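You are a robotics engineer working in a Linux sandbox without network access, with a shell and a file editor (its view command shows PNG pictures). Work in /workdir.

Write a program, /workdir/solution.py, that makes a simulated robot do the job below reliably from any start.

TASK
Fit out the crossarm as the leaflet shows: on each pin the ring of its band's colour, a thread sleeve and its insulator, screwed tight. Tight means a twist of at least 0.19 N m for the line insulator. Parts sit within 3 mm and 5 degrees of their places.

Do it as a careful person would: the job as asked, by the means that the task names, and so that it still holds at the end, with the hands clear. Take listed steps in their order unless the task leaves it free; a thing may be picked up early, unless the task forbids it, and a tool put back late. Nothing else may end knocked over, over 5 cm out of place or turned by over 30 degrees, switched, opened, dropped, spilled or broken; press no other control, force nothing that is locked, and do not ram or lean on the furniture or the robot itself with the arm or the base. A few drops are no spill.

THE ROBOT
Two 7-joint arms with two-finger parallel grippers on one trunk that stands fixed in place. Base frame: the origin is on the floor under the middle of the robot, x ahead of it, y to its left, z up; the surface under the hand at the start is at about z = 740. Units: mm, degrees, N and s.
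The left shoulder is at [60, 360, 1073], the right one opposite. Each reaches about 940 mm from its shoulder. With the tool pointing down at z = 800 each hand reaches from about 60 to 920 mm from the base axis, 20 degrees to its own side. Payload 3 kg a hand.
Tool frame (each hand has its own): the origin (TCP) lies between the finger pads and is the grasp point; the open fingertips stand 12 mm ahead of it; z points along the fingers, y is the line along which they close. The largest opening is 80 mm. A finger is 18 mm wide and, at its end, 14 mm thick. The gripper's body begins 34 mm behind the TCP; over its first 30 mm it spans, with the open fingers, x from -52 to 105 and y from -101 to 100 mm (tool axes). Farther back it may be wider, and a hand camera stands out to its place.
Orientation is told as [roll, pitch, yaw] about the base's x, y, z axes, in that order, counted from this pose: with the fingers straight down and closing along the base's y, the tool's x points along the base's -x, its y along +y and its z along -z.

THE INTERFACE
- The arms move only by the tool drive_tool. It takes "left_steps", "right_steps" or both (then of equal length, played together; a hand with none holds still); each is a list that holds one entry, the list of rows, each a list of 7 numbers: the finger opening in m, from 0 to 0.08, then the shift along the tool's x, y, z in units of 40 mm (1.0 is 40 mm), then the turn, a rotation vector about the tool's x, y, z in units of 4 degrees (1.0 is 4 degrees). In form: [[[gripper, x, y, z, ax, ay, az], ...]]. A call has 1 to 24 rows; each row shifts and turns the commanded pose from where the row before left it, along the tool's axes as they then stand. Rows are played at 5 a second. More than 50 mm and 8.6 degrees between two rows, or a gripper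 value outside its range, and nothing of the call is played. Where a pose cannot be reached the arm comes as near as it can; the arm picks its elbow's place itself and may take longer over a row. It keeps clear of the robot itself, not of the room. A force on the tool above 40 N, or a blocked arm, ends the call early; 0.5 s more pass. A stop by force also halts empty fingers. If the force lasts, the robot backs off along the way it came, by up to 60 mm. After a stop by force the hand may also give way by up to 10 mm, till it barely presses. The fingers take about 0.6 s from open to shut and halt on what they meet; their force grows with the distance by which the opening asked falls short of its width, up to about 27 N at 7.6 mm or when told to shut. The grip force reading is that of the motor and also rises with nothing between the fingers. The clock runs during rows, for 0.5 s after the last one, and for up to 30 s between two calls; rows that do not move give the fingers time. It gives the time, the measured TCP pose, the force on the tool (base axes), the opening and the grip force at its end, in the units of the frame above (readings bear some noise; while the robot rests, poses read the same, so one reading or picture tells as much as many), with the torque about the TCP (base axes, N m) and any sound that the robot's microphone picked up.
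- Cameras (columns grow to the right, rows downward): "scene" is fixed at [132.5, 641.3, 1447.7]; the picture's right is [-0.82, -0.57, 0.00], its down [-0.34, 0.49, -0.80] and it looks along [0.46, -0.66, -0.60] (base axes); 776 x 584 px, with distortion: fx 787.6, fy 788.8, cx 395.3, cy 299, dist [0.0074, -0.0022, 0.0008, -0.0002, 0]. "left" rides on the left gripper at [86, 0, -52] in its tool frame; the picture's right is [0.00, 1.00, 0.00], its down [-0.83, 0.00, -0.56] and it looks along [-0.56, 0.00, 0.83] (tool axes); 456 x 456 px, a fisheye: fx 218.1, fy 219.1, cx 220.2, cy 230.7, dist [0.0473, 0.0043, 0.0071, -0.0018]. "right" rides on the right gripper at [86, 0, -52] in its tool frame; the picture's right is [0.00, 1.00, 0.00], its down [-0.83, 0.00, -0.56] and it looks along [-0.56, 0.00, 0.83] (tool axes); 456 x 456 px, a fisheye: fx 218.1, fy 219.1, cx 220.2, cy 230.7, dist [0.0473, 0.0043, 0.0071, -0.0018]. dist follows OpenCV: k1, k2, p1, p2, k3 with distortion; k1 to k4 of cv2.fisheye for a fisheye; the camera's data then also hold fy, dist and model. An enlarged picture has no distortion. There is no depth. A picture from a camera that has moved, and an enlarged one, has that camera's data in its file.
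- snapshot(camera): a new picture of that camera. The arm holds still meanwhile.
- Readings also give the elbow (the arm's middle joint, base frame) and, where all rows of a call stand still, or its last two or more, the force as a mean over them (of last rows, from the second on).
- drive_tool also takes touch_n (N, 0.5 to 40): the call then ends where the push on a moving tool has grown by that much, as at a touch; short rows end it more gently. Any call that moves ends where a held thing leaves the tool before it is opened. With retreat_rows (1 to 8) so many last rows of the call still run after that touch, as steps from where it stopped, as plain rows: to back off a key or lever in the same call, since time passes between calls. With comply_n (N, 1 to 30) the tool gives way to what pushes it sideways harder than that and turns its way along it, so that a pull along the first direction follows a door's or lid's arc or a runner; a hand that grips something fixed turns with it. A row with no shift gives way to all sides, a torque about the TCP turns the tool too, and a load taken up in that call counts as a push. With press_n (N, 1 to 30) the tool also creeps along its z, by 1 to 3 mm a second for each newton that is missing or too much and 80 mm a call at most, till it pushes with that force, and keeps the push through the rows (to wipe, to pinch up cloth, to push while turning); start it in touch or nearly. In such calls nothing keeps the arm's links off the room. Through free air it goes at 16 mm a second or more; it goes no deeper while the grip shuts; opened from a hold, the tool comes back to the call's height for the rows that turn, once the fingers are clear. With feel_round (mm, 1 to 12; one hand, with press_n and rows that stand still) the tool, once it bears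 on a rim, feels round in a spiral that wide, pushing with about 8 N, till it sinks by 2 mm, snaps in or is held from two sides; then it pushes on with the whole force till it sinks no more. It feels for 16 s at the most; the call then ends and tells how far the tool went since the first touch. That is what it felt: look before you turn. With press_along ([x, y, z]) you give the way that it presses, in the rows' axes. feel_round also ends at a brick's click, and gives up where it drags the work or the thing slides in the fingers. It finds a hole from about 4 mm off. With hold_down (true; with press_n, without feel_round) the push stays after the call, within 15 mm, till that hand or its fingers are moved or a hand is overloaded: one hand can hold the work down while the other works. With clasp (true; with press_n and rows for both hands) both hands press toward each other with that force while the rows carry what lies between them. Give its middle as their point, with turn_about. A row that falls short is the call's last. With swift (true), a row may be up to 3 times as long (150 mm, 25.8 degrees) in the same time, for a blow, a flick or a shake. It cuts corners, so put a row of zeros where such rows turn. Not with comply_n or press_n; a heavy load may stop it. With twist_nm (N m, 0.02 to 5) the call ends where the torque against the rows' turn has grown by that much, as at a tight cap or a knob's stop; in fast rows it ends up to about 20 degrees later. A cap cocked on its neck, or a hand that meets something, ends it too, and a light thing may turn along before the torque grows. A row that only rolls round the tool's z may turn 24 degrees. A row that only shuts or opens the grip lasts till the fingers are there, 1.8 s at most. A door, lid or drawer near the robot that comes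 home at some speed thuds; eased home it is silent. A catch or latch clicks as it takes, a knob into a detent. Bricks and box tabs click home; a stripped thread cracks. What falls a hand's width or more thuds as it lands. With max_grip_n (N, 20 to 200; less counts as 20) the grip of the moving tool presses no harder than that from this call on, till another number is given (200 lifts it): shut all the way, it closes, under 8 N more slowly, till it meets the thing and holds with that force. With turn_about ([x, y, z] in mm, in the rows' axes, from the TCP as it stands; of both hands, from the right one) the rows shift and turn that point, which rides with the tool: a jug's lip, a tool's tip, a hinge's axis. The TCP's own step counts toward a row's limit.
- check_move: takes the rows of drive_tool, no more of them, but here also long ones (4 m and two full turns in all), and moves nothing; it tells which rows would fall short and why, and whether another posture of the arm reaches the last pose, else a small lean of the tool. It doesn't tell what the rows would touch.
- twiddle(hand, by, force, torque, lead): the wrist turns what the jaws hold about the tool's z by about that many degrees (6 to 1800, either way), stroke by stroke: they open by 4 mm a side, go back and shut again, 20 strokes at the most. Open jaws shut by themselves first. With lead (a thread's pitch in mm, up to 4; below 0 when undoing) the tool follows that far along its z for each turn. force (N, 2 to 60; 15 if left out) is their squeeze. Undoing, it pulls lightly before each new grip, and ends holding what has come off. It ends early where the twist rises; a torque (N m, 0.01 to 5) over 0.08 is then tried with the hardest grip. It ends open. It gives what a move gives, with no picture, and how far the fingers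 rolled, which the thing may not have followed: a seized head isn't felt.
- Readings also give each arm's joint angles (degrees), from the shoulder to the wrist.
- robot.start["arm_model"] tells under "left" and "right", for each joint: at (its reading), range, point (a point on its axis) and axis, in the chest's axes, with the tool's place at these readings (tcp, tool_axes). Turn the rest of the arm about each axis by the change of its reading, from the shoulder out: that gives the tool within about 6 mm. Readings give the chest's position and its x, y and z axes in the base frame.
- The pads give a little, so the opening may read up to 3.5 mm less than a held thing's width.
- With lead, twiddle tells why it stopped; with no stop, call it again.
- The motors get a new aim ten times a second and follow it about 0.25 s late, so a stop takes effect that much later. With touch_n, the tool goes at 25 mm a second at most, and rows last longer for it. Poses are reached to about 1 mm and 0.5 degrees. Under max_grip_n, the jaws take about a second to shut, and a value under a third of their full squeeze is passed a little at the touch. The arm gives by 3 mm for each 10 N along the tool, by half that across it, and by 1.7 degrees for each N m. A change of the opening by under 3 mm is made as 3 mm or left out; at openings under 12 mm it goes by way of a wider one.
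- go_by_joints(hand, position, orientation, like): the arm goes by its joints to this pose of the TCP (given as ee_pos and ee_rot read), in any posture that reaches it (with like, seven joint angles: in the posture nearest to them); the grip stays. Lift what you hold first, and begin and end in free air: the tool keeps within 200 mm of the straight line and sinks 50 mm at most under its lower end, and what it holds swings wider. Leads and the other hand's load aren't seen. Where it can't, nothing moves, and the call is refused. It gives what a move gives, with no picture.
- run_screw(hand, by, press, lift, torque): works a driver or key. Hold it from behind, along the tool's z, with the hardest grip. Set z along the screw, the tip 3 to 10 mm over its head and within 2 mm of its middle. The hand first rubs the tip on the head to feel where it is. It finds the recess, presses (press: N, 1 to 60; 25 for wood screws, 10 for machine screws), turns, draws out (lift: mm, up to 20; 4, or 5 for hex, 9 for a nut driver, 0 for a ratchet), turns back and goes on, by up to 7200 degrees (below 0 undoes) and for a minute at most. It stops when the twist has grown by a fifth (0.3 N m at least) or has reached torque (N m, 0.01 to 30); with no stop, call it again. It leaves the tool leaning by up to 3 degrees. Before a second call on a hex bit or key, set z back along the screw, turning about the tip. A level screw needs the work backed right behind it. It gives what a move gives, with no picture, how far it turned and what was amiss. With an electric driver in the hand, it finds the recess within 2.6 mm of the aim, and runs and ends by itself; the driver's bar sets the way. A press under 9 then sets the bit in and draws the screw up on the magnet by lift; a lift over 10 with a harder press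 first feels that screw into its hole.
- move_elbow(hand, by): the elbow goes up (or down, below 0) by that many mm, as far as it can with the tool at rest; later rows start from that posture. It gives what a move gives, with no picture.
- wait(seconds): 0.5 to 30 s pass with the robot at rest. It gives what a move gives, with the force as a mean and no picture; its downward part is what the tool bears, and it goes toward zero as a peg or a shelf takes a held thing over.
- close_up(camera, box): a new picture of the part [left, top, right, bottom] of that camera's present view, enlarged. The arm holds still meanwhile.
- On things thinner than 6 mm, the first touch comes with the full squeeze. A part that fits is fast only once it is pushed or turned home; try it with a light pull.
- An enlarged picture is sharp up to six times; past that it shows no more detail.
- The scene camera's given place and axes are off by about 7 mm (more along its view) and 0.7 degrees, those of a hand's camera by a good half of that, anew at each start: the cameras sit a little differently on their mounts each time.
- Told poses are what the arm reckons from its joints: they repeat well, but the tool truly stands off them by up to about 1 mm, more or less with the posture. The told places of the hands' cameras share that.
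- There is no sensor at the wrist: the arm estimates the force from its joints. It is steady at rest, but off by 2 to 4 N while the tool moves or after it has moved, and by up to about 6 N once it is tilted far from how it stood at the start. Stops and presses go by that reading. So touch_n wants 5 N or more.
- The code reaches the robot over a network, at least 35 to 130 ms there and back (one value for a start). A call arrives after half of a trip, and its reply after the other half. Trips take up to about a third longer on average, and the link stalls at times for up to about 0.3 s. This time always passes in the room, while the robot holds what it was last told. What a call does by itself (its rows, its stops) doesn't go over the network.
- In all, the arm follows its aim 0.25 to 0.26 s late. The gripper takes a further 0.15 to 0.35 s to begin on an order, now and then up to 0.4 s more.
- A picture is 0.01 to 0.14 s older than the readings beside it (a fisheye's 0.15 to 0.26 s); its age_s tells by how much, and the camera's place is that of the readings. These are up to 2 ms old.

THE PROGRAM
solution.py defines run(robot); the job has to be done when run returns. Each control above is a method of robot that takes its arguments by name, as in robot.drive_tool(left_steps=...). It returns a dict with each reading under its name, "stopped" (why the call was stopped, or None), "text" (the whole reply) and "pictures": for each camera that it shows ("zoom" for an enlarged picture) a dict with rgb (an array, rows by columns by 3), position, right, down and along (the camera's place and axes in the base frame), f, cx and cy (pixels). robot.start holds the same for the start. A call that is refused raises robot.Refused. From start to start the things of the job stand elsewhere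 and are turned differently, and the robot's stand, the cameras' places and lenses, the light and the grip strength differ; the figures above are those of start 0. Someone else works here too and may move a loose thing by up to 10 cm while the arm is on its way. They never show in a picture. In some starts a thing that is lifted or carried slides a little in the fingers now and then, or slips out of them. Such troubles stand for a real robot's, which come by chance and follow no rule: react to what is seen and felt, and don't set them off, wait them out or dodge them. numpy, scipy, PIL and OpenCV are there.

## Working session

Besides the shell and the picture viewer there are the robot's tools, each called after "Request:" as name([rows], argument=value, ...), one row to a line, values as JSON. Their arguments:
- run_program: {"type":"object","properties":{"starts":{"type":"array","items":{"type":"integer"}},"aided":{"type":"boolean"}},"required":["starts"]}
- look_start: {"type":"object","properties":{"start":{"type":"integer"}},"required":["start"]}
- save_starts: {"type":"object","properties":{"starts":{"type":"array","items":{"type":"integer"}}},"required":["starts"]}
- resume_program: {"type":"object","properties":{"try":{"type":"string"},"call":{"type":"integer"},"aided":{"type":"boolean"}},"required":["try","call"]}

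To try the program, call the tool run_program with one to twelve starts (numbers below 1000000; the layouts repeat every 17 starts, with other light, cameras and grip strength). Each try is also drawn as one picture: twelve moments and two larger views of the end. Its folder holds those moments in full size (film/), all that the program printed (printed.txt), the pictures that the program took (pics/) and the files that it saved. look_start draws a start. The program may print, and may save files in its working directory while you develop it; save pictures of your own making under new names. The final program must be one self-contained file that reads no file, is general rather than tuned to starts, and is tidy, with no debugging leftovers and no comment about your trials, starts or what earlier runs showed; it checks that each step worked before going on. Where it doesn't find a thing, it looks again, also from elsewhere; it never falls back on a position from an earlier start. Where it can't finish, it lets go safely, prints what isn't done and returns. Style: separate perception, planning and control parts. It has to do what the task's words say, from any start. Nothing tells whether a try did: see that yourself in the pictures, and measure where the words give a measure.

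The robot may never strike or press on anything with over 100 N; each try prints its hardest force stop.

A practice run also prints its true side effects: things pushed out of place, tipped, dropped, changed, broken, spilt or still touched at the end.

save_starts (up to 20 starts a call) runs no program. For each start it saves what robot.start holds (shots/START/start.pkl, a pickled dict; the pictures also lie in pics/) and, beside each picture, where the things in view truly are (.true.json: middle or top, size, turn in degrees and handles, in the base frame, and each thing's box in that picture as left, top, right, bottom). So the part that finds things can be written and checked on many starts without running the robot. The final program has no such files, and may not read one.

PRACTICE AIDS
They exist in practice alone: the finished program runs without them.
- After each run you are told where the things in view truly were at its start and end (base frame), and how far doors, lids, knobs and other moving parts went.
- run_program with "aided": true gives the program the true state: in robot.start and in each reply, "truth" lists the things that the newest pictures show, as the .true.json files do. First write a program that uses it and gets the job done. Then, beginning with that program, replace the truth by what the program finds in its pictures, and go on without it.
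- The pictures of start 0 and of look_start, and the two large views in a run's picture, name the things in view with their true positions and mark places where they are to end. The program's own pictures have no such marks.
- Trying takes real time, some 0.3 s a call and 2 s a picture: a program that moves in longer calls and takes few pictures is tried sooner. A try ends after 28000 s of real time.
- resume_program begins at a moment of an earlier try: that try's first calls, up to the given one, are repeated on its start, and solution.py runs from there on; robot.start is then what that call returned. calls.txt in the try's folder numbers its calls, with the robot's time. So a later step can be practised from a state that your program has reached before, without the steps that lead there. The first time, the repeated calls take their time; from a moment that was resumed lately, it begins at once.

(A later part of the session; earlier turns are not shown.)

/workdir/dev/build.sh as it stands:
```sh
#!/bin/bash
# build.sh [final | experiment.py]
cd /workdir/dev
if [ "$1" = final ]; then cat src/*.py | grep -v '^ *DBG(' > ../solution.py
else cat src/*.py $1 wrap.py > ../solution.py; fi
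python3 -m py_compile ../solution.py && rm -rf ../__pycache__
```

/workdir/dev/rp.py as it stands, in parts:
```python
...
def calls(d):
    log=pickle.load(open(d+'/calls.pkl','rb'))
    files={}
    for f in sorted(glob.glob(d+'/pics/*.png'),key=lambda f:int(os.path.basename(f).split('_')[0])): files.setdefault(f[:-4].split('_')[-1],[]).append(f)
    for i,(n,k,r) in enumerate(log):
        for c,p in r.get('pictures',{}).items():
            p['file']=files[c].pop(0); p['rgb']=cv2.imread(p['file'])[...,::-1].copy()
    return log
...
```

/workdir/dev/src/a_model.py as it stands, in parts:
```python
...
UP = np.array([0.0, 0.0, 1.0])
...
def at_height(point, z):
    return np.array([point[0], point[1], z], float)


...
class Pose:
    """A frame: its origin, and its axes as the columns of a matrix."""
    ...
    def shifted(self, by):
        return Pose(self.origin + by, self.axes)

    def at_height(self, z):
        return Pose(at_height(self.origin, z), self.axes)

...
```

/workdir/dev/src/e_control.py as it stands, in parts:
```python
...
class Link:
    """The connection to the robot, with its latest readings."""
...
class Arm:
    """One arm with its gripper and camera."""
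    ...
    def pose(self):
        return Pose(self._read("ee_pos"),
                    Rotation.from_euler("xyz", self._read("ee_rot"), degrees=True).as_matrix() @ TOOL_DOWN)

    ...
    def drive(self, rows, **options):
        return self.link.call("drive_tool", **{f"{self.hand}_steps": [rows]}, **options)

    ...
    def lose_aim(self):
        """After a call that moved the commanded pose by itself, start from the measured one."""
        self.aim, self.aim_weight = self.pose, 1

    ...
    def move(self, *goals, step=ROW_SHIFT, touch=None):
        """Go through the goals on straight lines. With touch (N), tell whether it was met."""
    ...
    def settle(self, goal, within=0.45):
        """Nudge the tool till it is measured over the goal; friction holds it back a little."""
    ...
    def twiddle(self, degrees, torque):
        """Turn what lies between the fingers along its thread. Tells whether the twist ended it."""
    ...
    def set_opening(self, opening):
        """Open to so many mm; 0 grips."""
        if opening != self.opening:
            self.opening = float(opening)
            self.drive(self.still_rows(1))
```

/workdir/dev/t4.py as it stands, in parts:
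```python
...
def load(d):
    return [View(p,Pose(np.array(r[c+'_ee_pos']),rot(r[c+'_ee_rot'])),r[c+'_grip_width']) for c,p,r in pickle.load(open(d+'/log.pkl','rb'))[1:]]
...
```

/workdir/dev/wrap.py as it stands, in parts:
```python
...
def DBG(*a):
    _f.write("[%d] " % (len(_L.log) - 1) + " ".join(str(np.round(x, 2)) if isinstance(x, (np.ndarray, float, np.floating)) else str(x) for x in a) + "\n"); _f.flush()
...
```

```bash
cd /workdir/runs; ls 017_start2; cat 017_start2/printed.txt | tail; sed -n 1,62p 017_start2/debug.txt | cut -c1-200 | grep -v "parts\|calibrate"; grep -n "" 017_start3/debug.txt | sed -n '60,140p' | cut -c1-220
```

```text
calls.pkl
calls.txt
debug.txt
film
film.png
pics
printed.txt
solution.py
 -0.29] 0.77
  2.24] 0.85
[59] examine yellow [-0.02 -1.24  0.  ] [660.95 -55.82 748.  ] 1.0 T:[0.0, -0.2, 0.0]/0
[64] pick left yellow 7.17 34.7 [ 0.17  0.32 -0.08] 10 T:[0.0, -0.2, 0.0]/0
[66] held H1 1.0 [ 0.79  0.67 -1.59] T:[-0.4, 0.3, 1.6]/0
[66] hold yellow 1.0 [-0.23  1.03  1.57] [-0. -0.  0.] 34.7
[68] lowered ring True [-0.23  0.29  7.42] [ 0.6  0.3 -0.1]
[72] ring step 0.59
[72] on pin ring 2.5 T:[-1.0, -0.1, 0.0]/0
[75] examine green [-0.79 -0.49  0.  ] [531.46 255.46 748.  ] 0.98 T:[-0.5, -0.5, 0.0]/0
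[78] pick left green 0.35 34.5 [-0.76  0.14  0.5 ] 0 T:[0.5, -0.5, 0.0]/0
[80] held H1 0.98 [-0.03  0.02 -1.24] T:[-0.2, 0.3, 1.3]/0
[80] hold green 0.98 [ 0.03 -0.02  1.24] [ 0. -0. -0.] 34.5
[86] lowered ring False [-0.1  -0.47  0.86] [-0.1  0.7  1.2]
[90] ring step 0.64
[90] on pin ring 13.0 T:[0.2, -0.6, 0.0]/0
[94] examine red [-2.16 -1.94  0.  ] [557.58   4.07 748.  ] 0.77 T:[0.4, -0.1, 0.0]/0
[98] pick left red 2.5 34.3 [-0.38 -0.77  0.7 ] 0 T:[-0.6, -1.1, 0.0]/0
[100] held H1 0.98 [-0.85 -0.11 -0.87] T:[0.2, 0.2, 1.4]/0
[100] hold red 0.98 [-0.02 -0.85  0.87] [-0. -0.  0.] 34.3
[105] lowered ring False [ 0.01 -0.06 -0.27] [-0.4 -1.5  2.7]
[109] ring step 0.72
[109] on pin ring 1.75 T:[-0.3, 0.8, 0.0]/0
[113] examine blue [-0.47 -0.52  0.  ] [ 713.05 -348.24  748.  ] 0.93 T:[-0.1, 0.2, 0.0]/0
[118] pick right blue 0.57 35.2 [-0.15 -0.26  0.1 ] 0 T:[-0.1, 0.2, 0.0]/0
[120] held H1 0.98 [-0.06  0.14 -0.1 ] T:[-0.0, 0.2, 0.1]/0
[120] hold blue 0.98 [-0.07  0.13  0.1 ] [-0. -0.  0.] 35.2
[124] lowered ring False [-0.13  0.73  0.3 ] [ 0.4  0.3 -0.7]
[128] ring step 0.73
[128] on pin ring 11.75 T:[-0.3, 0.2, 0.0]/0
[132] examine orange [ 0.27 -0.94  0.  ] [678.67 123.56 755.5 ] 1.0 T:[0.3, -0.6, -0.5]/0
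[137] pick left orange 6.86 20.2 [ 0.52 -0.6  -0.8 ] 10 T:[0.3, -0.6, 0.5]/0
[139] held H1 0.96 [ 0.42  0.45 -0.85] T:[0.6, -0.1, 1.4]/0
[139] hold orange 0.96 [0.18 0.61 0.83] [ 0. -0.  0.] 20.2
[145] lowered sleeve True [ 0.05 -0.38 -0.75] [-0.1 -0.4  0.2]
[149] on pin q 1.0 [  0.17   0.32 111.63] [ 0. -0.  1.]
[149] on pin sleeve -0.37 T:[-0.0, -0.1, -0.5]/0
[152] examine orange [ 0.05 -0.45  0.  ] [765.44 121.17 755.5 ] 1.0 T:[0.6, -1.2, -0.5]/0
[155] pick left orange 1.54 20.7 [ 0.46  0.43 -0.3 ] 0 T:[1.6, 0.8, 0.5]/0
[157] held H1 0.88 [ 0.65  0.35 -0.18] T:[0.4, -0.5, 0.2]/0
[157] hold orange 0.88 [-0.01  0.74  0.18] [0. 0. 0.] 20.7
[159] lowered sleeve True [-0.38 -0.55 -0.28] [ 0.2 -0.6  1. ]
[163] on pin q 1.0 [ -0.29  -0.18 112.24] [-0. -0.  1.]
[163] on pin sleeve 0.24 T:[0.2, -1.6, -0.5]/0
[166] examine orange [ 0.85 -0.54  0.  ] [707.44  68.18 755.5 ] 1.0 T:[0.6, -1.2, -0.5]/0
[169] pick left orange 0.75 20.9 [ 0.06  0.22 -1.2 ] 0 T:[0.6, -1.2, 0.5]/0
[171] held H1 1.0 [-0.05  0.03 -0.34] T:[-0.0, -0.3, 0.8]/0
[171] hold orange 1.0 [ 0.03 -0.05  0.34] [0. 0. 0.] 20.9
[177] lowered sleeve True [-0.13  0.16 -0.54] [-0.7  1.1  0.1]
[181] on pin q 1.0 [1.1000e-01 1.9000e-01 1.1173e+02] [-0. -0.  1.]
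[181] on pin sleeve -0.27 T:[-0.3, -0.2, -0.5]/0
[185] examine orange [0.82 0.07 0.  ] [523.97  66.15 755.5 ] 1.0 T:[0.0, 0.9, -0.5]/0
[190] pick right orange 0.77 20.9 [ 0.33 -0.25 -1.5 ] 0 T:[1.0, 0.9, 0.5]/0
[192] held H1 0.23 [ 0.1  -0.06 -8.6 ] T:[0.5, 0.0, 8.2]/0
[192] hold orange 0.23 [ 0.   -0.06  8.6 ] [ 0. -0. -0.] 20.9
[194] lowered sleeve True [ 0.24 -0.34 25.4 ] [ 0.2 -0.1  0.9]
[195] felt sleeve [-1.08 -0.22  0.1 ] [ 0.8  0.7 -0.3]
[199] on pin q 1.0 [ -0.84   0.13 111.56] [-0.  0.  1.]
[199] on pin sleeve -0.44 T:[-1.3, 0.2, -0.5]/0
60:[183] held H1 0.86 [-0.06  0.01 -0.51] T:[0.3, -0.4, 0.2]/0
61:[183] hold orange 0.86 [0.03 0.06 0.51] [ 0.  0. -0.] 20.9
62:[185] lowered sleeve True [-0.2  -0.4  -0.51] [1.  0.3 0.6]
63:[189] on pin q 1.0 [ 1.1000e-01 -3.9000e-01  1.1166e+02] [0. 0. 1.]
64:[189] on pin sleeve -0.34 T:[0.3, -0.0, -0.5]/0
65:[193] examine brown [ 0.11 -1.04  0.  ] [661.2  443.61 782.5 ] 0.88 T:[0.8, -0.6, -0.5]/0
66:[197] pick left brown 2.28 50.0 [-0.   -0.31  0.8 ] 0 T:[-0.2, -0.6, 0.5]/0
67:[199] held H1 0.33 [0.25 0.15 1.31] T:[-0.5, -0.7, -1.7]/0
68:[199] hold brown 0.68 [-2.52 -0.5   1.57] [0. 0. 0.] 50.0
69:[201] held H1 0.69 [-0.19 -0.15 -0.14] T:[-1.5, 1.7, 1.5]/0
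70:[201] hold brown 0.69 [ 0.04 -0.24  0.14] [0. 0. 0.] 50.0
71:[204] lowered insulator True [0.87 0.16 1.19] [ 0.7 -0.5 -2.4]
72:[208] on pin q 0.93 [ 0.76 -0.67 80.93] [ 0. -0.  1.]
73:[208] on pin insulator -2.07 T:[-0.1, 0.3, -0.5]/0
74:[211] twiddle ['time_s: 408.3', 'fingers rolled: 1050.0', 'strokes: 7'] [569.3 370.4 902. ]
75:[212] twiddle ['time_s: 471.2', 'fingers rolled: 900.0', 'strokes: 6'] [570.5 369.1 902.6]
76:[213] twiddle ['time_s: 533.9', 'fingers rolled: 900.0', 'strokes: 6'] [570.7 370.2 901.6]
77:[217] on pin q 0.96 [-0.56 -0.76 80.74] [ 0. -0.  1.]
78:[217] on pin insulator -2.26 T:[0.9, 0.3, -0.5]/0
79:[222] examine brown [ 1.01 -0.13  0.  ] [ 687.94 -106.92  782.5 ] 0.76 T:[-0.9, -0.1, -0.5]/0
80:[227] pick right brown 2.31 50.0 [-0.24 -0.18 -0.2 ] 0 T:[-0.9, -0.1, 0.5]/0
81:[229] held H1 0.6 [-0.08  0.17 -0.47] T:[0.3, -0.5, -0.0]/0
82:[229] hold brown 0.6 [-0.16  0.1   0.47] [0. 0. 0.] 50.0
83:[235] lowered insulator True [ 0.94 -0.34  2.43] [ 0.9  0.4 -1.6]
84:[239] on pin q 0.92 [4.00e-02 1.03e+00 9.36e+01] [-0.    0.01  1.  ]
85:[239] on pin insulator 10.6 T:[-0.5, -0.1, 12.5]/0
86:[242] twiddle ['time_s: 641.2', 'fingers rolled: 1030.0', 'strokes: 7'] [569.6 170.4 890.3]
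87:[243] twiddle ['time_s: 664.4', 'fingers rolled: 41.0', 'strokes: 2', 'stopped: the twist at the wrist rose to the torque asked for'] [569.4 170.3 889.6]
88:[247] on pin q 0.89 [-0.6   0.86 81.98] [-0.  0.  1.]
89:[247] on pin insulator -1.02 T:[-0.5, -0.1, 0.5]/0
90:[250] examine brown [-1.08 -0.51  0.  ] [ 687.68 -316.26  782.5 ] 0.91 T:[-0.7, -0.7, -0.5]/0
91:[253] pick right brown 2.27 49.7 [-0.08  0.26 -0.5 ] 0 T:[-0.7, -0.7, 0.5]/0
92:[255] held H1 0.44 [-0.35  0.26  0.34] T:[-0.2, -0.6, -0.4]/0
93:[255] hold brown 0.44 [-0.13  0.42 -0.34] [0. 0. 0.] 49.7
94:[257] lowered insulator True [-0.53 -0.27  0.84] [ 2.5  1.  -3.1]
95:[261] on pin q 0.97 [ 0.5   0.76 93.66] [0. 0. 1.]
96:[261] on pin insulator 10.66 T:[-0.3, -0.6, 12.5]/0
97:[264] twiddle ['time_s: 757.5', 'fingers rolled: 1050.0', 'strokes: 7'] [569.8 -29.7 890.1]
98:[265] twiddle ['time_s: 781.0', 'fingers rolled: 40.0', 'strokes: 3', 'stopped: the twist at the wrist rose to the torque asked for'] [569.6 -30.1 889.8]
99:[269] on pin q 0.96 [ 0.49  0.7  81.83] [0. 0. 1.]
100:[269] on pin insulator -1.17 T:[-0.3, -0.6, 0.5]/0
101:[273] examine white [ 0.9  -0.87  0.  ] [695.32 293.44 782.5 ] 0.88 T:[-0.3, 0.6, -0.5]/0
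102:[276] pick left white 4.5 49.7 [ 0.08 -0.04  0.1 ] 0 T:[-0.3, 0.6, -0.5]/0
103:[278] held H1 0.8 [-0.1  -0.12 -0.51] T:[0.5, 0.9, 0.6]/0
104:[278] hold white 0.8 [-0.12 -0.1   0.51] [-0.  0.  0.] 49.7
105:[290] examine white [ 0.55 -0.86  0.  ] [369.45   0.86 782.5 ] 1.0 T:[-0.5, -0.9, -0.5]/0
106:[293] pick right white 2.25 49.7 [-0.45 -0.26 -0.6 ] 0 T:[-0.5, -0.9, 0.5]/0
107:[295] held H1 0.43 [-0.09  0.19  0.02] T:[-0.9, -0.6, -0.3]/0
108:[295] hold white 0.43 [-0.1   0.19 -0.02] [-0. -0.  0.] 49.7
109:[298] lowered insulator True [-0.44  0.06  0.32] [ 3.1  1.5 -1.8]
110:[302] on pin q 0.85 [ 0.15  0.67 94.17] [-0. -0.  1.]
111:[302] on pin insulator 11.17 T:[-0.7, -0.0, 12.5]/0
112:[309] twiddle ['time_s: 919.2', 'fingers rolled: 1080.0', 'strokes: 7'] [ 570.  -230.1  888.6]
113:[310] twiddle ['time_s: 941.1', 'fingers rolled: 1.0', 'strokes: 2', 'stopped: the twist at the wrist rose to the torque asked for'] [ 570.  -230.4  888.5]
114:[314] on pin q 0.81 [ 0.16  0.35 82.17] [-0. -0.  1.]
115:[314] on pin insulator -0.83 T:[-0.7, -0.0, 0.5]/0
```

```bash
cd /workdir/dev; cat > t20.py <<'E'
import pickle,sys
log=pickle.load(open('/workdir/runs/'+sys.argv[1]+'/calls.pkl','rb'))
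a,b=int(sys.argv[2]),int(sys.argv[3]); key=sys.argv[4]
for i in range(a,b+1):
    n,k,r=log[i]
    t=[(x['name'][:22],x['centre'],x['tilt'],x.get('turn')) for x in r.get('truth',[]) if key in x['name']]
    h='right' if 'right_steps' in k or k.get('hand')=='right' or k.get('camera')=='right' else 'left'
    print(i,n,{x:y for x,y in k.items() if 'steps' not in x},r.get(h+'_ee_pos'),r.get(h+'_ee_rot'),r.get(h+'_grip_width'),r.get(h+'_contact_force'),r.get('stopped'),[l for l in r.get('text','').split('\n') if 'sound' in l or 'heard' in l])
    print('    ',t)
E
python3 t20.py 017_start2 239 253 "" | cut -c1-900 | head -40
```

```text
239 drive_tool {} [716.8, -200.3, 806.4] [0.1, 0.1, 60.0] 49.9 [0.4, 1.0, 0.5] None []
     [('phase ring', [619.0, 320.0, 806.0], 0, None), ('thread sleeve', [619.0, -280.0, 867.0], 0, None), ('phase ring', [620.0, 120.0, 806.0], 0, None), ('thread sleeve', [620.0, 119.0, 867.0], 0, None), ('phase ring', [620.0, -79.0, 806.0], 0, None), ('thread sleeve', [620.0, 320.0, 867.0], 0, None), ('phase ring', [620.0, -280.0, 806.0], 0, None), ('thread sleeve', [620.0, -80.0, 867.0], 0, None), ('line insulator', [620.0, 320.0, 866.0], 0, None), ('line insulator', [717.0, -200.0, 783.0], 0, None), ('line insulator', [578.0, -383.0, 782.0], 0, None), ('line insulator', [728.0, 224.0, 782.0], 0, None), ('leaflet', [914.0, 20.0, 873.0], 0, None)]
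240 drive_tool {} [619.2, 119.2, 960.4] [-0.1, 0.0, 90.8] 49.9 [-0.7, -0.8, -2.8] None []
     [('phase ring', [619.0, 320.0, 806.0], 0, None), ('thread sleeve', [619.0, -280.0, 867.0], 0, None), ('phase ring', [620.0, 120.0, 806.0], 0, None), ('thread sleeve', [620.0, 119.0, 867.0], 0, None), ('phase ring', [620.0, -79.0, 806.0], 0, None), ('thread sleeve', [620.0, 320.0, 867.0], 0, None), ('phase ring', [620.0, -280.0, 806.0], 0, None), ('thread sleeve', [620.0, -80.0, 867.0], 0, None), ('line insulator', [620.0, 320.0, 866.0], 0, None), ('line insulator', [619.0, 120.0, 936.0], 0, None), ('line insulator', [578.0, -383.0, 782.0], 0, None), ('line insulator', [728.0, 224.0, 782.0], 0, None), ('leaflet', [914.0, 20.0, 873.0], 0, None)]
241 close_up {'camera': 'right', 'box': [97, 167, 336, 406]} None None None None None []
     [('phase ring', [619.0, 320.0, 806.0], 0, None), ('thread sleeve', [619.0, -280.0, 867.0], 0, None), ('phase ring', [620.0, 120.0, 806.0], 0, None), ('thread sleeve', [620.0, 119.0, 867.0], 0, None), ('phase ring', [620.0, -79.0, 806.0], 0, None), ('thread sleeve', [620.0, 320.0, 867.0], 0, None), ('phase ring', [620.0, -280.0, 806.0], 0, None), ('thread sleeve', [620.0, -80.0, 867.0], 0, None), ('line insulator', [620.0, 320.0, 866.0], 0, None), ('line insulator', [619.0, 120.0, 936.0], 0, None), ('line insulator', [578.0, -383.0, 782.0], 0, None), ('line insulator', [728.0, 224.0, 782.0], 0, None), ('leaflet', [914.0, 20.0, 873.0], 0, None)]
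242 drive_tool {} [618.8, 125.4, 965.6] [0.1, 9.8, 90.9] 49.9 [0.4, -0.1, -3.5] None []
     [('phase ring', [619.0, 320.0, 806.0], 0, None), ('thread sleeve', [619.0, -280.0, 867.0], 0, None), ('phase ring', [620.0, 120.0, 806.0], 0, None), ('thread sleeve', [620.0, 119.0, 867.0], 0, None), ('phase ring', [620.0, -79.0, 806.0], 0, None), ('thread sleeve', [620.0, 320.0, 867.0], 0, None), ('phase ring', [620.0, -280.0, 806.0], 0, None), ('thread sleeve', [620.0, -80.0, 867.0], 0, None), ('line insulator', [620.0, 320.0, 866.0], 0, None), ('line insulator', [619.0, 122.0, 942.0], 10, None), ('line insulator', [578.0, -383.0, 782.0], 0, None), ('line insulator', [728.0, 224.0, 782.0], 0, None), ('leaflet', [914.0, 20.0, 873.0], 0, None)]
243 close_up {'camera': 'right', 'box': [104, 169, 329, 394]} None None None None None []
     [('phase ring', [619.0, 320.0, 806.0], 0, None), ('thread sleeve', [619.0, -280.0, 867.0], 0, None), ('phase ring', [620.0, 120.0, 806.0], 0, None), ('thread sleeve', [620.0, 119.0, 867.0], 0, None), ('phase ring', [620.0, -79.0, 806.0], 0, None), ('thread sleeve', [620.0, 320.0, 867.0], 0, None), ('phase ring', [620.0, -280.0, 806.0], 0, None), ('thread sleeve', [620.0, -80.0, 867.0], 0, None), ('line insulator', [620.0, 320.0, 866.0], 0, None), ('line insulator', [619.0, 122.0, 941.0], 10, None), ('line insulator', [578.0, -383.0, 782.0], 0, None), ('line insulator', [728.0, 224.0, 782.0], 0, None), ('leaflet', [914.0, 20.0, 873.0], 0, None)]
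244 drive_tool {} [618.8, 125.4, 965.2] [0.2, 9.8, 90.9] 49.9 [-0.2, -0.4, -3.0] None []
     [('phase ring', [619.0, 320.0, 806.0], 0, None), ('thread sleeve', [619.0, -280.0, 867.0], 0, None), ('phase ring', [620.0, 120.0, 806.0], 0, None), ('thread sleeve', [620.0, 119.0, 867.0], 0, None), ('phase ring', [620.0, -79.0, 806.0], 0, None), ('thread sleeve', [620.0, 320.0, 867.0], 0, None), ('phase ring', [620.0, -280.0, 806.0], 0, None), ('thread sleeve', [620.0, -80.0, 867.0], 0, None), ('line insulator', [620.0, 320.0, 866.0], 0, None), ('line insulator', [619.0, 122.0, 941.0], 10, None), ('line insulator', [578.0, -383.0, 782.0], 0, None), ('line insulator', [728.0, 224.0, 782.0], 0, None), ('leaflet', [914.0, 20.0, 873.0], 0, None)]
245 drive_tool {} [619.7, 125.4, 965.3] [0.1, 9.8, 90.9] 49.9 [0.7, -0.2, -3.3] None []
     [('phase ring', [619.0, 320.0, 806.0], 0, None), ('thread sleeve', [619.0, -280.0, 867.0], 0, None), ('phase ring', [620.0, 120.0, 806.0], 0, None), ('thread sleeve', [620.0, 119.0, 867.0], 0, None), ('phase ring', [620.0, -79.0, 806.0], 0, None), ('thread sleeve', [620.0, 320.0, 867.0], 0, None), ('phase ring', [620.0, -280.0, 806.0], 0, None), ('thread sleeve', [620.0, -80.0, 867.0], 0, None), ('line insulator', [620.0, 320.0, 866.0], 0, None), ('line insulator', [620.0, 122.0, 942.0], 10, None), ('line insulator', [578.0, -383.0, 782.0], 0, None), ('line insulator', [728.0, 224.0, 782.0], 0, None), ('leaflet', [914.0, 20.0, 873.0], 0, None)]
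246 drive_tool {} [619.7, 125.4, 965.3] [0.2, 9.8, 90.9] 49.9 [0.7, -0.1, -3.4] None []
     [('phase ring', [619.0, 320.0, 806.0], 0, None), ('thread sleeve', [619.0, -280.0, 867.0], 0, None), ('phase ring', [620.0, 120.0, 806.0], 0, None), ('thread sleeve', [620.0, 119.0, 867.0], 0, None), ('phase ring', [620.0, -79.0, 806.0], 0, None), ('thread sleeve', [620.0, 320.0, 867.0], 0, None), ('phase ring', [620.0, -280.0, 806.0], 0, None), ('thread sleeve', [620.0, -80.0, 867.0], 0, None), ('line insulator', [620.0, 320.0, 866.0], 0, None), ('line insulator', [620.0, 122.0, 941.0], 10, None), ('line insulator', [578.0, -383.0, 782.0], 0, None), ('line insulator', [728.0, 224.0, 782.0], 0, None), ('leaflet', [914.0, 20.0, 873.0], 0, None)]
247 drive_tool {} [619.4, 126.4, 964.9] [0.2, 9.8, 90.9] 49.9 [0.7, 1.1, -3.8] None []
     [('phase ring', [619.0, 320.0, 806.0], 0, None), ('thread sleeve', [619.0, -280.0, 867.0], 0, None), ('phase ring', [620.0, 120.0, 806.0], 0, None), ('thread sleeve', [620.0, 119.0, 867.0], 0, None), ('phase ring', [620.0, -79.0, 806.0], 0, None), ('thread sleeve', [620.0, 320.0, 867.0], 0, None), ('phase ring', [620.0, -280.0, 806.0], 0, None), ('thread sleeve', [620.0, -80.0, 867.0], 0, None), ('line insulator', [620.0, 320.0, 866.0], 0, None), ('line insulator', [620.0, 123.0, 941.0], 10, None), ('line insulator', [578.0, -383.0, 782.0], 0, None), ('line insulator', [728.0, 224.0, 782.0], 0, None), ('leaflet', [914.0, 20.0, 873.0], 0, None)]
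248 drive_tool {} [619.1, 125.8, 965.8] [0.2, 9.8, 90.9] 49.9 [-0.5, 0.1, -3.4] None []
     [('phase ring', [619.0, 320.0, 806.0], 0, None), ('thread sleeve', [619.0, -280.0, 867.0], 0, None), ('phase ring', [620.0, 120.0, 806.0], 0, None), ('thread sleeve', [620.0, 119.0, 867.0], 0, None), ('phase ring', [620.0, -79.0, 806.0], 0, None), ('thread sleeve', [620.0, 320.0, 867.0], 0, None), ('phase ring', [620.0, -280.0, 806.0], 0, None), ('thread sleeve', [620.0, -80.0, 867.0], 0, None), ('line insulator', [620.0, 320.0, 866.0], 0, None), ('line insulator', [619.0, 122.0, 942.0], 10, None), ('line insulator', [578.0, -383.0, 782.0], 0, None), ('line insulator', [728.0, 224.0, 782.0], 0, None), ('leaflet', [914.0, 20.0, 873.0], 0, None)]
249 drive_tool {'touch_n': 6.0} [619.1, 125.2, 907.7] [0.1, 9.7, 90.9] 49.9 [1.1, 0.2, -3.1] stopped in row 21 (right hand): the force on the tool changed by as much as was asked; the commanded pose now lies on the row's line, as far along as the tool got []
     [('phase ring', [619.0, 320.0, 806.0], 0, None), ('thread sleeve', [619.0, -280.0, 867.0], 0, None), ('phase ring', [620.0, 120.0, 806.0], 0, None), ('thread sleeve', [619.0, 120.0, 868.0], 2, None), ('phase ring', [620.0, -79.0, 806.0], 0, None), ('thread sleeve', [620.0, 320.0, 867.0], 0, None), ('phase ring', [620.0, -280.0, 806.0], 0, None), ('thread sleeve', [620.0, -80.0, 867.0], 0, None), ('line insulator', [620.0, 320.0, 866.0], 0, None), ('line insulator', [619.0, 122.0, 884.0], 9, None), ('line insulator', [578.0, -383.0, 782.0], 0, None), ('line insulator', [728.0, 224.0, 782.0], 0, None), ('leaflet', [914.0, 20.0, 873.0], 0, None)]
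250 drive_tool {} [619.1, 125.2, 907.8] [0.1, 9.7, 90.9] 74.1 [0.7, -0.2, -0.4] None []
     [('phase ring', [619.0, 320.0, 806.0], 0, None), ('thread sleeve', [619.0, -280.0, 867.0], 0, None), ('phase ring', [620.0, 120.0, 806.0], 0, None), ('thread sleeve', [620.0, 120.0, 867.0], 0, None), ('phase ring', [620.0, -79.0, 806.0], 0, None), ('thread sleeve', [620.0, 320.0, 867.0], 0, None), ('phase ring', [620.0, -280.0, 806.0], 0, None), ('thread sleeve', [620.0, -80.0, 867.0], 0, None), ('line insulator', [620.0, 320.0, 866.0], 0, None), ('line insulator', [619.0, 121.0, 865.0], 0, None), ('line insulator', [578.0, -383.0, 782.0], 0, None), ('line insulator', [728.0, 224.0, 782.0], 0, None), ('leaflet', [914.0, 20.0, 873.0], 0, None)]
251 drive_tool {} [619.3, 125.1, 946.8] [0.2, 9.7, 90.9] 74.1 [0.0, -0.2, -1.0] None []
     [('phase ring', [619.0, 320.0, 806.0], 0, None), ('thread sleeve', [619.0, -280.0, 867.0], 0, None), ('phase ring', [620.0, 120.0, 806.0], 0, None), ('thread sleeve', [620.0, 120.0, 867.0], 0, None), ('phase ring', [620.0, -79.0, 806.0], 0, None), ('thread sleeve', [620.0, 320.0, 867.0], 0, None), ('phase ring', [620.0, -280.0, 806.0], 0, None), ('thread sleeve', [620.0, -80.0, 867.0], 0, None), ('line insulator', [620.0, 320.0, 866.0], 0, None), ('line insulator', [619.0, 121.0, 865.0], 0, None), ('line insulator', [578.0, -383.0, 782.0], 0, None), ('line insulator', [728.0, 224.0, 782.0], 0, None), ('leaflet', [914.0, 20.0, 873.0], 0, None)]
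252 drive_tool {} [620.0, 120.5, 953.1] [0.0, 0.1, 90.9] 74.1 [0.4, -0.6, 0.9] None []
     [('phase ring', [619.0, 320.0, 806.0], 0, None), ('thread sleeve', [619.0, -280.0, 867.0], 0, None), ('phase ring', [620.0, 120.0, 806.0], 0, None), ('thread sleeve', [620.0, 120.0, 867.0], 0, None), ('phase ring', [620.0, -79.0, 806.0], 0, None), ('thread sleeve', [620.0, 320.0, 867.0], 0, None), ('phase ring', [620.0, -280.0, 806.0], 0, None), ('thread sleeve', [620.0, -80.0, 867.0], 0, None), ('line insulator', [620.0, 320.0, 866.0], 0, None), ('line insulator', [619.0, 121.0, 865.0], 0, None), ('line insulator', [578.0, -383.0, 782.0], 0, None), ('line insulator', [728.0, 224.0, 782.0], 0, None), ('leaflet', [914.0, 20.0, 873.0], 0, None)]
253 close_up {'camera': 'right', 'box': [113, 138, 322, 347]} None None None None None []
     [('phase ring', [619.0, 320.0, 806.0], 0, None), ('thread sleeve', [619.0, -280.0, 867.0], 0, None), ('phase ring', [620.0, 120.0, 806.0], 0, None), ('thread sleeve', [620.0, 120.0, 867.0], 0, None), ('phase ring', [620.0, -79.0, 806.0], 0, None), ('thread sleeve', [620.0, 320.0, 867.0], 0, None), ('phase ring', [620.0, -280.0, 806.0], 0, None), ('thread sleeve', [620.0, -80.0, 867.0], 0, None), ('line insulator', [620.0, 320.0, 866.0], 0, None), ('line insulator', [619.0, 121.0, 865.0], 0, None), ('line insulator', [578.0, -383.0, 782.0], 0, None), ('line insulator', [728.0, 224.0, 782.0], 0, None), ('leaflet', [914.0, 20.0, 873.0], 0, None)]
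```

```bash
cd /workdir/dev; cat > t20.py <<'E'
import pickle,sys,numpy as np
log=pickle.load(open('/workdir/runs/'+sys.argv[1]+'/calls.pkl','rb'))
a,b=int(sys.argv[2]),int(sys.argv[3])
for i in range(a,b+1):
    n,k,r=log[i]
    if n in('close_up','snapshot'): continue
    h='right' if 'right_steps' in k or k.get('hand')=='right' or k.get('camera')=='right' else 'left'
    p=np.array(r.get(h+'_ee_pos'))
    t=[(x['name'].split()[-1][:3],x['centre'],x['tilt']) for x in r.get('truth',[]) if np.linalg.norm(np.array(x['centre'][:2])-p[:2])<30 and ('ring' not in x['name'] or len(sys.argv)>4)]
    print(i,n[:5],{x:y for x,y in k.items() if 'steps' not in x and x!='hand'} or '',*p,r.get(h+'_ee_rot'),r.get(h+'_grip_width'),r.get(h+'_contact_force'),r.get(h+'_moment'),(r.get('stopped') or '')[:20],[l for l in r.get('text','').split('\n') if 'sound' in l or 'heard' in l] or '',t)
E
python3 t20.py 017_start2 315 322; echo; python3 t20.py 017_start3 202 207; echo;  python3 t20.py 017_start3 233 237;  python3 t20.py 017_start3 256 259; python3 t20.py 017_start2 212 216; python3 t20.py 017_start2 276 279
```

```text
315 drive  619.3 -280.0 961.1 [-0.2, 0.1, 53.1] 49.0 [0.6, -0.8, -2.8] [0.02, 0.04, 0.18]   [('sle', [619.0, -280.0, 867.0], 0), ('ins', [620.0, -280.0, 936.0], 0)]
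316 drive  620.6 -281.0 961.2 [-0.2, 0.1, 53.1] 49.0 [0.4, 0.4, -2.6] [-0.11, 0.13, 0.07]   [('sle', [619.0, -280.0, 867.0], 0), ('ins', [621.0, -281.0, 936.0], 0)]
317 drive  619.6 -280.9 960.7 [-0.2, 0.1, 53.1] 49.0 [0.5, 0.0, -3.5] [-0.05, 0.13, 0.15]   [('sle', [619.0, -280.0, 867.0], 0), ('ins', [620.0, -281.0, 935.0], 0)]
318 drive {'touch_n': 6.0} 619.8 -281.0 905.7 [-0.2, 0.1, 53.1] 49.0 [0.3, -0.7, -2.6] [0.02, 0.01, 0.25] stopped in row 21 (r  [('sle', [620.0, -280.0, 868.0], 3), ('ins', [620.0, -281.0, 880.0], 0)]
319 drive {'press_n': 9, 'feel_round': 3.5, 'press_along': [-0.001745328365898309, 0.0034906460986589448, 0.9999923845803574]} 619.6 -279.7 905.4 [-0.8, 0.3, 52.5] 49.0 [0.4, 0.1, -1.9] [0.07, 0.02, 0.11] stopped in row 4 (ri  [('sle', [620.0, -280.0, 868.0], 4), ('ins', [620.0, -280.0, 880.0], 1)]
320 drive  619.6 -279.6 905.5 [-0.8, 0.3, 52.5] 74.1 [-0.3, -0.3, 1.0] [0.03, 0.01, 0.1]   [('sle', [620.0, -280.0, 867.0], 0), ('ins', [621.0, -280.0, 865.0], 0)]
321 drive  619.5 -279.7 945.4 [-0.9, 0.3, 52.5] 74.1 [0.6, 0.6, -0.3] [0.11, 0.03, 0.12]   [('sle', [620.0, -280.0, 867.0], 0), ('ins', [621.0, -280.0, 865.0], 0)]
322 drive  619.7 -280.0 953.1 [0.0, -0.1, 52.5] 74.1 [-0.2, 0.0, 1.4] [0.05, 0.21, 0.16]   [('sle', [620.0, -280.0, 867.0], 0), ('ins', [621.0, -280.0, 865.0], 0)]

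202 drive  567.9 371.0 963.4 [0.0, 0.1, -40.7] 50.0 [-0.3, -0.5, -4.3] [0.15, -0.25, -0.14]   [('sle', [571.0, 370.0, 867.0], 0), ('ins', [568.0, 371.0, 938.0], 0)]
203 drive  568.9 371.4 964.1 [0.0, 0.1, -40.7] 50.0 [-0.5, -0.4, -4.3] [0.14, -0.27, -0.12]   [('sle', [571.0, 370.0, 867.0], 0), ('ins', [569.0, 371.0, 939.0], 0)]
204 drive {'touch_n': 6.0} 569.3 371.5 905.7 [0.1, 0.1, -40.7] 50.0 [0.7, -0.5, -2.4] [0.24, -0.05, -0.09] stopped in row 21 (l  [('sle', [570.0, 371.0, 868.0], 0), ('ins', [569.0, 371.0, 880.0], 0)]
205 drive  569.3 371.5 905.8 [0.1, 0.1, -40.7] 73.8 [0.5, -0.7, 0.2] [0.26, -0.05, -0.08]   [('sle', [570.0, 370.0, 867.0], 0), ('ins', [570.0, 370.0, 865.0], 0)]
206 drive  568.5 372.0 944.1 [0.0, 0.1, -40.7] 73.8 [0.4, -1.4, -0.7] [0.0, 0.03, -0.13]   [('sle', [570.0, 370.0, 867.0], 0), ('ins', [570.0, 370.0, 865.0], 0)]
207 drive  570.3 369.8 953.8 [0.1, 0.1, -40.7] 73.8 [0.0, 0.0, -0.1] [-0.03, -0.07, -0.17]   [('sle', [570.0, 370.0, 867.0], 0), ('ins', [570.0, 370.0, 865.0], 0)]

233 drive  570.1 170.5 960.4 [-0.4, 0.0, 83.4] 50.0 [1.1, 0.6, -3.8] [0.0, 0.0, 0.25]   [('sle', [570.0, 170.0, 867.0], 0), ('ins', [570.0, 170.0, 936.0], 0)]
234 drive  570.8 169.1 960.9 [-0.4, 0.0, 83.4] 50.0 [1.3, 1.0, -4.1] [-0.13, -0.1, 0.1]   [('sle', [570.0, 170.0, 867.0], 0), ('ins', [571.0, 169.0, 937.0], 0)]
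235 drive {'touch_n': 6.0} 571.4 169.3 904.7 [-0.3, 0.0, 83.4] 50.0 [0.9, 0.4, -1.6] [0.05, 0.0, 0.07] stopped in row 21 (r  [('sle', [571.0, 170.0, 868.0], 0), ('ins', [571.0, 169.0, 881.0], 0)]
236 drive  571.4 169.3 904.8 [-0.4, 0.0, 83.4] 73.8 [0.8, 0.1, 1.2] [0.04, -0.04, 0.06]   [('sle', [571.0, 170.0, 867.0], 0), ('ins', [570.0, 170.0, 878.0], 0)]
237 drive  570.8 169.3 945.3 [-0.4, -0.1, 83.4] 73.8 [2.3, 0.8, 0.8] [0.0, 0.17, 0.09]   [('sle', [571.0, 170.0, 867.0], 0), ('ins', [570.0, 170.0, 878.0], 0)]
256 drive  570.5 -29.3 959.8 [0.0, -0.1, 70.5] 49.7 [1.7, 0.2, -4.0] [0.11, 0.11, -0.03]   [('sle', [570.0, -29.0, 867.0], 0), ('ins', [570.0, -30.0, 936.0], 0)]
257 drive {'touch_n': 6.0} 570.1 -29.5 902.0 [0.0, -0.1, 70.5] 49.7 [2.5, 1.0, -3.1] [-0.19, -0.04, 0.21] stopped in row 21 (r  [('sle', [570.0, -30.0, 867.0], 0), ('ins', [570.0, -30.0, 878.0], 0)]
258 drive  571.2 -29.4 902.0 [0.0, -0.1, 70.5] 73.4 [1.6, 0.7, 0.0] [-0.09, 0.08, -0.07]   [('sle', [570.0, -30.0, 867.0], 0), ('ins', [570.0, -30.0, 878.0], 0)]
259 drive  571.2 -28.8 941.9 [0.0, -0.1, 70.5] 73.4 [1.0, 0.2, -0.9] [0.07, -0.05, 0.11]   [('sle', [570.0, -30.0, 867.0], 0), ('ins', [570.0, -30.0, 878.0], 0)]
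212 drive  619.2 319.7 962.5 [-0.2, 0.0, -47.5] 49.9 [-0.1, 1.7, -2.8] [-0.16, -0.07, -0.05]   [('sle', [620.0, 320.0, 867.0], 0), ('ins', [620.0, 319.0, 938.0], 0)]
213 drive  619.7 320.3 962.3 [-0.2, 0.0, -47.5] 49.9 [-1.3, 0.0, -2.3] [-0.03, -0.24, -0.06]   [('sle', [620.0, 320.0, 867.0], 0), ('ins', [620.0, 320.0, 938.0], 0)]
214 drive {'touch_n': 6.0} 619.6 320.3 901.9 [0.0, 0.0, -47.5] 49.9 [0.5, -0.7, -1.8] [0.25, -0.22, 0.16] stopped in row 21 (l  [('sle', [620.0, 320.0, 867.0], 0), ('ins', [620.0, 320.0, 878.0], 0)]
215 drive  619.7 320.3 902.0 [0.0, 0.0, -47.5] 73.8 [-0.5, -0.2, 1.2] [0.22, -0.23, 0.19]   [('sle', [620.0, 320.0, 867.0], 0), ('ins', [620.0, 320.0, 878.0], 0)]
216 drive  619.2 320.0 941.9 [0.0, 0.0, -47.5] 73.8 [0.3, -0.6, -0.7] [0.15, -0.03, 0.06]   [('sle', [620.0, 320.0, 867.0], 0), ('ins', [620.0, 320.0, 878.0], 0)]
276 drive  620.1 -80.4 962.0 [0.1, 0.2, 70.0] 49.9 [0.6, -0.6, -2.8] [-0.04, 0.06, 0.24]   [('sle', [620.0, -80.0, 867.0], 0), ('ins', [620.0, -80.0, 938.0], 0)]
277 drive {'touch_n': 6.0} 619.9 -80.0 902.0 [0.1, 0.2, 70.0] 49.9 [-0.5, 0.3, 1.2] [-0.14, 0.08, 0.32]   [('sle', [620.0, -80.0, 867.0], 0), ('ins', [620.0, -80.0, 878.0], 0)]
278 drive  619.9 -80.0 902.1 [0.1, 0.2, 70.0] 73.8 [-0.2, 0.0, -0.6] [-0.1, 0.13, 0.35]   [('sle', [620.0, -80.0, 867.0], 0), ('ins', [620.0, -80.0, 878.0], 0)]
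279 drive  619.8 -80.5 939.3 [0.2, 0.2, 70.0] 73.8 [-1.2, 0.1, -0.1] [0.08, -0.17, 0.08]   [('sle', [620.0, -80.0, 867.0], 0), ('ins', [620.0, -80.0, 878.0], 0)]
```

```bash
cd /workdir/dev; cat > exp_thread.py <<'E'


def mini(robot, hand, opening=0):
    link = Link(robot)
    link.readings = dict(robot.start, pictures=robot.snapshot(camera=hand)["pictures"])
    arm = Arm(link, hand); arm.opening = opening
    return arm

def say(arm, *what):
    r = arm.link.readings; p = arm.pose.origin
    t = [(x['name'].split()[-1][:3], x['centre'], x['tilt']) for x in r.get('truth', []) if np.linalg.norm(np.array(x['centre'][:2]) - p[:2]) < 30 and 'ring' not in x['name']]
    DBG(*what, p, arm.force, (r.get('stopped') or '')[-60:], t)

def run(robot):
    arm = mini(robot, "left")
    top = arm.aim.at_height(920)
    centre = np.array([570.3, 369.9, 920])
    arm.move(Pose(centre, top.axes).at_height(950))
    for off in [(0,0),(1,0),(-1,0),(0,1),(0,-1),(2,0),(-2,0),(0,2),(0,-2),(3,0),(0,-3)]:
        g = Pose(centre + [*off, 0], top.axes)
        arm.move(g, step=10); arm.settle(g, 0.3)
        arm.move(arm.aim.at_height(898), step=3, touch=6)
        say(arm, off, "lowered")
        if arm.pose.origin[2] > 904:
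            rows = [[0, 0, 0, 0, 0, 0, a] for a in (-3, -3, -3, 3, 3, 3)]
            arm.drive(rows, press_n=5); arm.lose_aim()
            say(arm, "   twisted")
        if arm.move(arm.aim.at_height(920), step=3, touch=8): say(arm, "   LIFT STOP")
E
./build.sh exp_thread.py
```

```text
(no output)
```

Request:
resume_program(try="runs/017_start3", call=203, aided=true)

```text
start 3: the program ran to its end; ended at 430 s after 82 calls; force stops 0; side effects: arm insulator1 is still touched; picture: runs/018_start3/film.png
truly, at the start (base frame, mm): phase ring middle [349.0, -50.0, 748.0], turned 82.0 degrees; thread sleeve middle [653.0, -2.0, 755.0], turned 82.0 degrees; phase ring middle [525.0, 51.0, 748.0], turned -30.0 degrees; thread sleeve middle [639.0, 80.0, 755.0], turned -18.0 degrees; phase ring middle [467.0, 117.0, 748.0], turned -26.0 degrees; thread sleeve middle [417.0, -34.0, 755.0], turned -6.0 degrees; phase ring middle [472.0, -34.0, 748.0], turned 144.0 degrees; thread sleeve middle [483.0, -141.0, 755.0], turned 44.0 degrees; line insulator middle [662.0, 443.0, 782.0], turned -108.0 degrees; line insulator middle [687.0, -107.0, 782.0], turned -86.0 degrees; line insulator middle [687.0, -317.0, 782.0], turned -90.0 degrees; line insulator middle [695.0, 294.0, 782.0], turned 92.0 degrees; leaflet middle [852.0, 17.0, 873.0], turned -88.0 degrees
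truly, at the end (base frame, mm): phase ring middle [570.0, 370.0, 806.0], turned 166.0 degrees; thread sleeve middle [570.0, 170.0, 867.0], turned 111.0 degrees; phase ring middle [570.0, 170.0, 806.0], turned -97.0 degrees; phase ring middle [570.0, -30.0, 806.0], turned -95.0 degrees; thread sleeve middle [570.0, -29.0, 867.0], turned -31.0 degrees; phase ring middle [570.0, -230.0, 806.0], turned -179.0 degrees; thread sleeve middle [571.0, -230.0, 867.0], turned 89.0 degrees; line insulator middle [570.0, 368.0, 892.0], turned -136.0 degrees; line insulator middle [687.0, -107.0, 782.0], turned -86.0 degrees; line insulator middle [687.0, -317.0, 782.0], turned -90.0 degrees; line insulator middle [695.0, 294.0, 782.0], turned 92.0 degrees
```

```bash
cd /workdir/runs; cut -c1-260 018_start3/debug.txt
```

```text
[6] (0, 0) lowered [569.9 370.1 903.3] [-0.1 -0.6 -2. ] ose now lies on the row's line, as far along as the tool got [('sle', [571.0, 370.0, 867.0], 0), ('ins', [570.0, 370.0, 878.0], 0)]
[7]    LIFT STOP [570.  370.1 903.4] [-1.   0.1 -3.4] ose now lies on the row's line, as far along as the tool got [('sle', [570.0, 370.0, 867.0], 0), ('ins', [570.0, 370.0, 878.0], 0)]
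[13] (1, 0) lowered [571.7 370.3 906.3] [-1.  0. -2.] ose now lies on the row's line, as far along as the tool got [('sle', [571.0, 370.0, 868.0], 0), ('ins', [572.0, 370.0, 880.0], 0)]
[14]    twisted [571.  369.5 906.2] [-1.  -0.1  3.4]  [('sle', [570.0, 369.0, 868.0], 2), ('ins', [571.0, 369.0, 880.0], 1)]
[21] (-1, 0) lowered [569.8 369.9 905.9] [ 2.1 -0.2 -0.8] ose now lies on the row's line, as far along as the tool got [('sle', [570.0, 370.0, 868.0], 4), ('ins', [570.0, 370.0, 880.0], 0)]
[22]    twisted [569.8 370.3 903.9] [ 2.7  2.1 -0.9]  [('sle', [570.0, 370.0, 867.0], 0), ('ins', [570.0, 370.0, 878.0], 0)]
[23]    LIFT STOP [569.3 370.  904. ] [ 1.2  0.4 -3.2] ose now lies on the row's line, as far along as the tool got [('sle', [570.0, 370.0, 867.0], 0), ('ins', [570.0, 370.0, 878.0], 0)]
[29] (0, 1) lowered [569.9 370.2 904. ] [ 0.6 -0.5 -1.2] ose now lies on the row's line, as far along as the tool got [('sle', [570.0, 370.0, 867.0], 0), ('ins', [570.0, 370.0, 878.0], 0)]
[30]    LIFT STOP [569.9 370.3 904. ] [ 0.6 -0.4 -1.6] ose now lies on the row's line, as far along as the tool got [('sle', [570.0, 370.0, 867.0], 0), ('ins', [570.0, 370.0, 878.0], 0)]
[35] (0, -1) lowered [570.3 368.6 907. ] [ 0.7  0.2 -2.4] ose now lies on the row's line, as far along as the tool got [('sle', [570.0, 369.0, 868.0], 0), ('ins', [570.0, 368.0, 880.0], 1)]
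[36]    twisted [570.5 368.8 906.6] [-0.3  0.5  2.5]  [('sle', [570.0, 369.0, 868.0], 1), ('ins', [570.0, 369.0, 880.0], 2)]
[43] (2, 0) lowered [572.2 369.4 906.1] [-4.4 -3.8 -2.2] ose now lies on the row's line, as far along as the tool got [('sle', [570.0, 370.0, 868.0], 2), ('ins', [571.0, 370.0, 880.0], 4)]
[44]    twisted [572.6 369.9 905.9] [-5.6 -2.6  1.6]  [('sle', [571.0, 370.0, 868.0], 1), ('ins', [572.0, 370.0, 880.0], 4)]
[51] (-2, 0) lowered [568.7 370.3 915.9] [ 3.4 -0.7 -2.4] ose now lies on the row's line, as far along as the tool got [('sle', [569.0, 370.0, 877.0], 5), ('ins', [569.0, 370.0, 889.0], 1)]
[52]    twisted [567.7 370.2 911.3] [ 3.   0.5 -3.9]  [('sle', [569.0, 370.0, 868.0], 0), ('ins', [568.0, 369.0, 885.0], 1)]
[56] (0, 2) lowered [570.1 372.1 906.9] [ 1.4  0.1 -2.7] ose now lies on the row's line, as far along as the tool got [('sle', [571.0, 370.0, 868.0], 1), ('ins', [571.0, 371.0, 880.0], 2)]
[57]    twisted [570.  371.3 906.9] [-0.8 -2.6  1.4]  [('sle', [570.0, 370.0, 868.0], 2), ('ins', [571.0, 370.0, 880.0], 1)]
[64] (0, -2) lowered [570.2 368.2 917.9] [-0.2 -0.4 -2.7] ose now lies on the row's line, as far along as the tool got [('sle', [570.0, 369.0, 879.0], 6), ('ins', [570.0, 368.0, 891.0], 2)]
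[65]    twisted [570.1 367.9 909. ] [ 0.8  3.4 -3.8]  [('sle', [570.0, 369.0, 868.0], 1), ('ins', [570.0, 368.0, 882.0], 2)]
[72] (3, 0) lowered [573.6 369.7 909.6] [-3.3 -2.7 -4. ] ose now lies on the row's line, as far along as the tool got [('sle', [570.0, 370.0, 868.0], 2), ('ins', [572.0, 370.0, 883.0], 5)]
[73]    twisted [573.3 369.4 906.9] [-4.7 -2.   0.2]  [('sle', [571.0, 370.0, 868.0], 2), ('ins', [572.0, 370.0, 880.0], 5)]
[80] (0, -3) lowered [570.9 366.3 922.2] [ 2.1  2.7 -5.3] ose now lies on the row's line, as far along as the tool got [('sle', [570.0, 369.0, 883.0], 5), ('ins', [570.0, 367.0, 896.0], 5)]
[81]    twisted [570.  367.1 914. ] [ 0.8  5.3 -2.9]  [('sle', [570.0, 369.0, 876.0], 3), ('ins', [570.0, 368.0, 887.0], 3)]
```

```bash
cd /workdir/dev; python3 - <<'E'
s=open('exp_thread.py').read()
head=s[:s.index('def run(robot)')]
open('exp_head.py','w').write(head)
open('exp_thread2.py','w').write(head+'''
def run(robot):
    arm = mini(robot, "left", 74)
    g = arm.aim.at_height(890)
    g = Pose(np.array([570.3, 369.9, 890]), g.axes)
    arm.move(g, step=5); arm.settle(g)
    arm.set_opening(0); say(arm, "gripped")
    for k in range(8):
        t = arm.move(arm.aim.shifted(2 * UP), step=2, touch=6); say(arm, "up", t)
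        if t: break
    t = arm.move(arm.aim.shifted(-8 * UP), step=2, touch=6); say(arm, "down", t)
    arm.set_opening(74); say(arm, "open")
    for k in range(2):
        t = arm.twiddle(1080, 0.5); say(arm, "tw", t)
        if t: break
''')
E
./build.sh exp_thread2.py
```

```text
(no output)
```

Request:
resume_program(try="runs/017_start3", call=205, aided=true)

```text
start 3: the program ran to its end; ended at 437 s after 13 calls; force stops 0; side effects: none; picture: runs/019_start3/film.png
truly, at the start (base frame, mm): phase ring middle [349.0, -50.0, 748.0], turned 82.0 degrees; thread sleeve middle [653.0, -2.0, 755.0], turned 82.0 degrees; phase ring middle [525.0, 51.0, 748.0], turned -30.0 degrees; thread sleeve middle [639.0, 80.0, 755.0], turned -18.0 degrees; phase ring middle [467.0, 117.0, 748.0], turned -26.0 degrees; thread sleeve middle [417.0, -34.0, 755.0], turned -6.0 degrees; phase ring middle [472.0, -34.0, 748.0], turned 144.0 degrees; thread sleeve middle [483.0, -141.0, 755.0], turned 44.0 degrees; line insulator middle [662.0, 443.0, 782.0], turned -108.0 degrees; line insulator middle [687.0, -107.0, 782.0], turned -86.0 degrees; line insulator middle [687.0, -317.0, 782.0], turned -90.0 degrees; line insulator middle [695.0, 294.0, 782.0], turned 92.0 degrees; leaflet middle [852.0, 17.0, 873.0], turned -88.0 degrees
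truly, at the end (base frame, mm): thread sleeve middle [570.0, 170.0, 867.0], turned 111.0 degrees; phase ring middle [570.0, 170.0, 806.0], turned -97.0 degrees; phase ring middle [570.0, -30.0, 806.0], turned -95.0 degrees; thread sleeve middle [570.0, -29.0, 867.0], turned -31.0 degrees; phase ring middle [570.0, -230.0, 806.0], turned -179.0 degrees; thread sleeve middle [571.0, -230.0, 867.0], turned 89.0 degrees; line insulator middle [570.0, 370.0, 866.0], turned -127.0 degrees; line insulator middle [687.0, -107.0, 782.0], turned -86.0 degrees; line insulator middle [687.0, -317.0, 782.0], turned -90.0 degrees; line insulator middle [695.0, 294.0, 782.0], turned 92.0 degrees
```

```bash
cd /workdir/runs; cut -c1-260 019_start3/debug.txt
```

```text
[4] gripped [570.1 370.2 890.2] [-0.1 -0.2  0.7]  [('ins', [570.0, 370.0, 865.0], 0)]
[5] up False [569.9 370.3 890.7] [ 0.   0.2 -2.7]  [('ins', [570.0, 370.0, 866.0], 0)]
[6] up False [570.3 370.4 892.7] [ 0.4  0.1 -4.1]  [('ins', [570.0, 370.0, 868.0], 0)]
[7] up False [570.2 369.4 894.6] [ 0.5  0.4 -4.5]  [('ins', [570.0, 369.0, 870.0], 0)]
[8] up False [570.3 369.6 897.9] [ 0.7  0.2 -4.8]  [('ins', [570.0, 369.0, 873.0], 0)]
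[9] up True [570.4 369.8 899.8] [ 1.2  0.5 -4.6] ose now lies on the row's line, as far along as the tool got [('ins', [570.0, 370.0, 878.0], 0)]
[10] down True [570.4 369.8 899.8] [ 1.4  0.4 -5. ] ose now lies on the row's line, as far along as the tool got [('ins', [570.0, 370.0, 878.0], 0)]
[11] open [570.5 369.8 899.9] [ 0.8  0.1 -1.6]  [('ins', [570.0, 370.0, 878.0], 0)]
[12] twiddle ['time_s: 414.4', 'fingers rolled: 1050.0', 'strokes: 7'] [570.2 370.  889.7]
[12] tw False [570.2 370.  889.7] [0.5 0.  0.3]  [('ins', [570.0, 370.0, 866.0], 0)]
[13] twiddle ['time_s: 437.1', 'fingers rolled: 21.0', 'strokes: 2', 'stopped: the twist at the wrist rose to the torque asked for'] [571.  369.1 889.3]
[13] tw True [571.  369.1 889.3] [ 0.2 -0.2 -0.3] the twist at the wrist rose to the torque asked for [('ins', [570.0, 370.0, 866.0], 0)]
```

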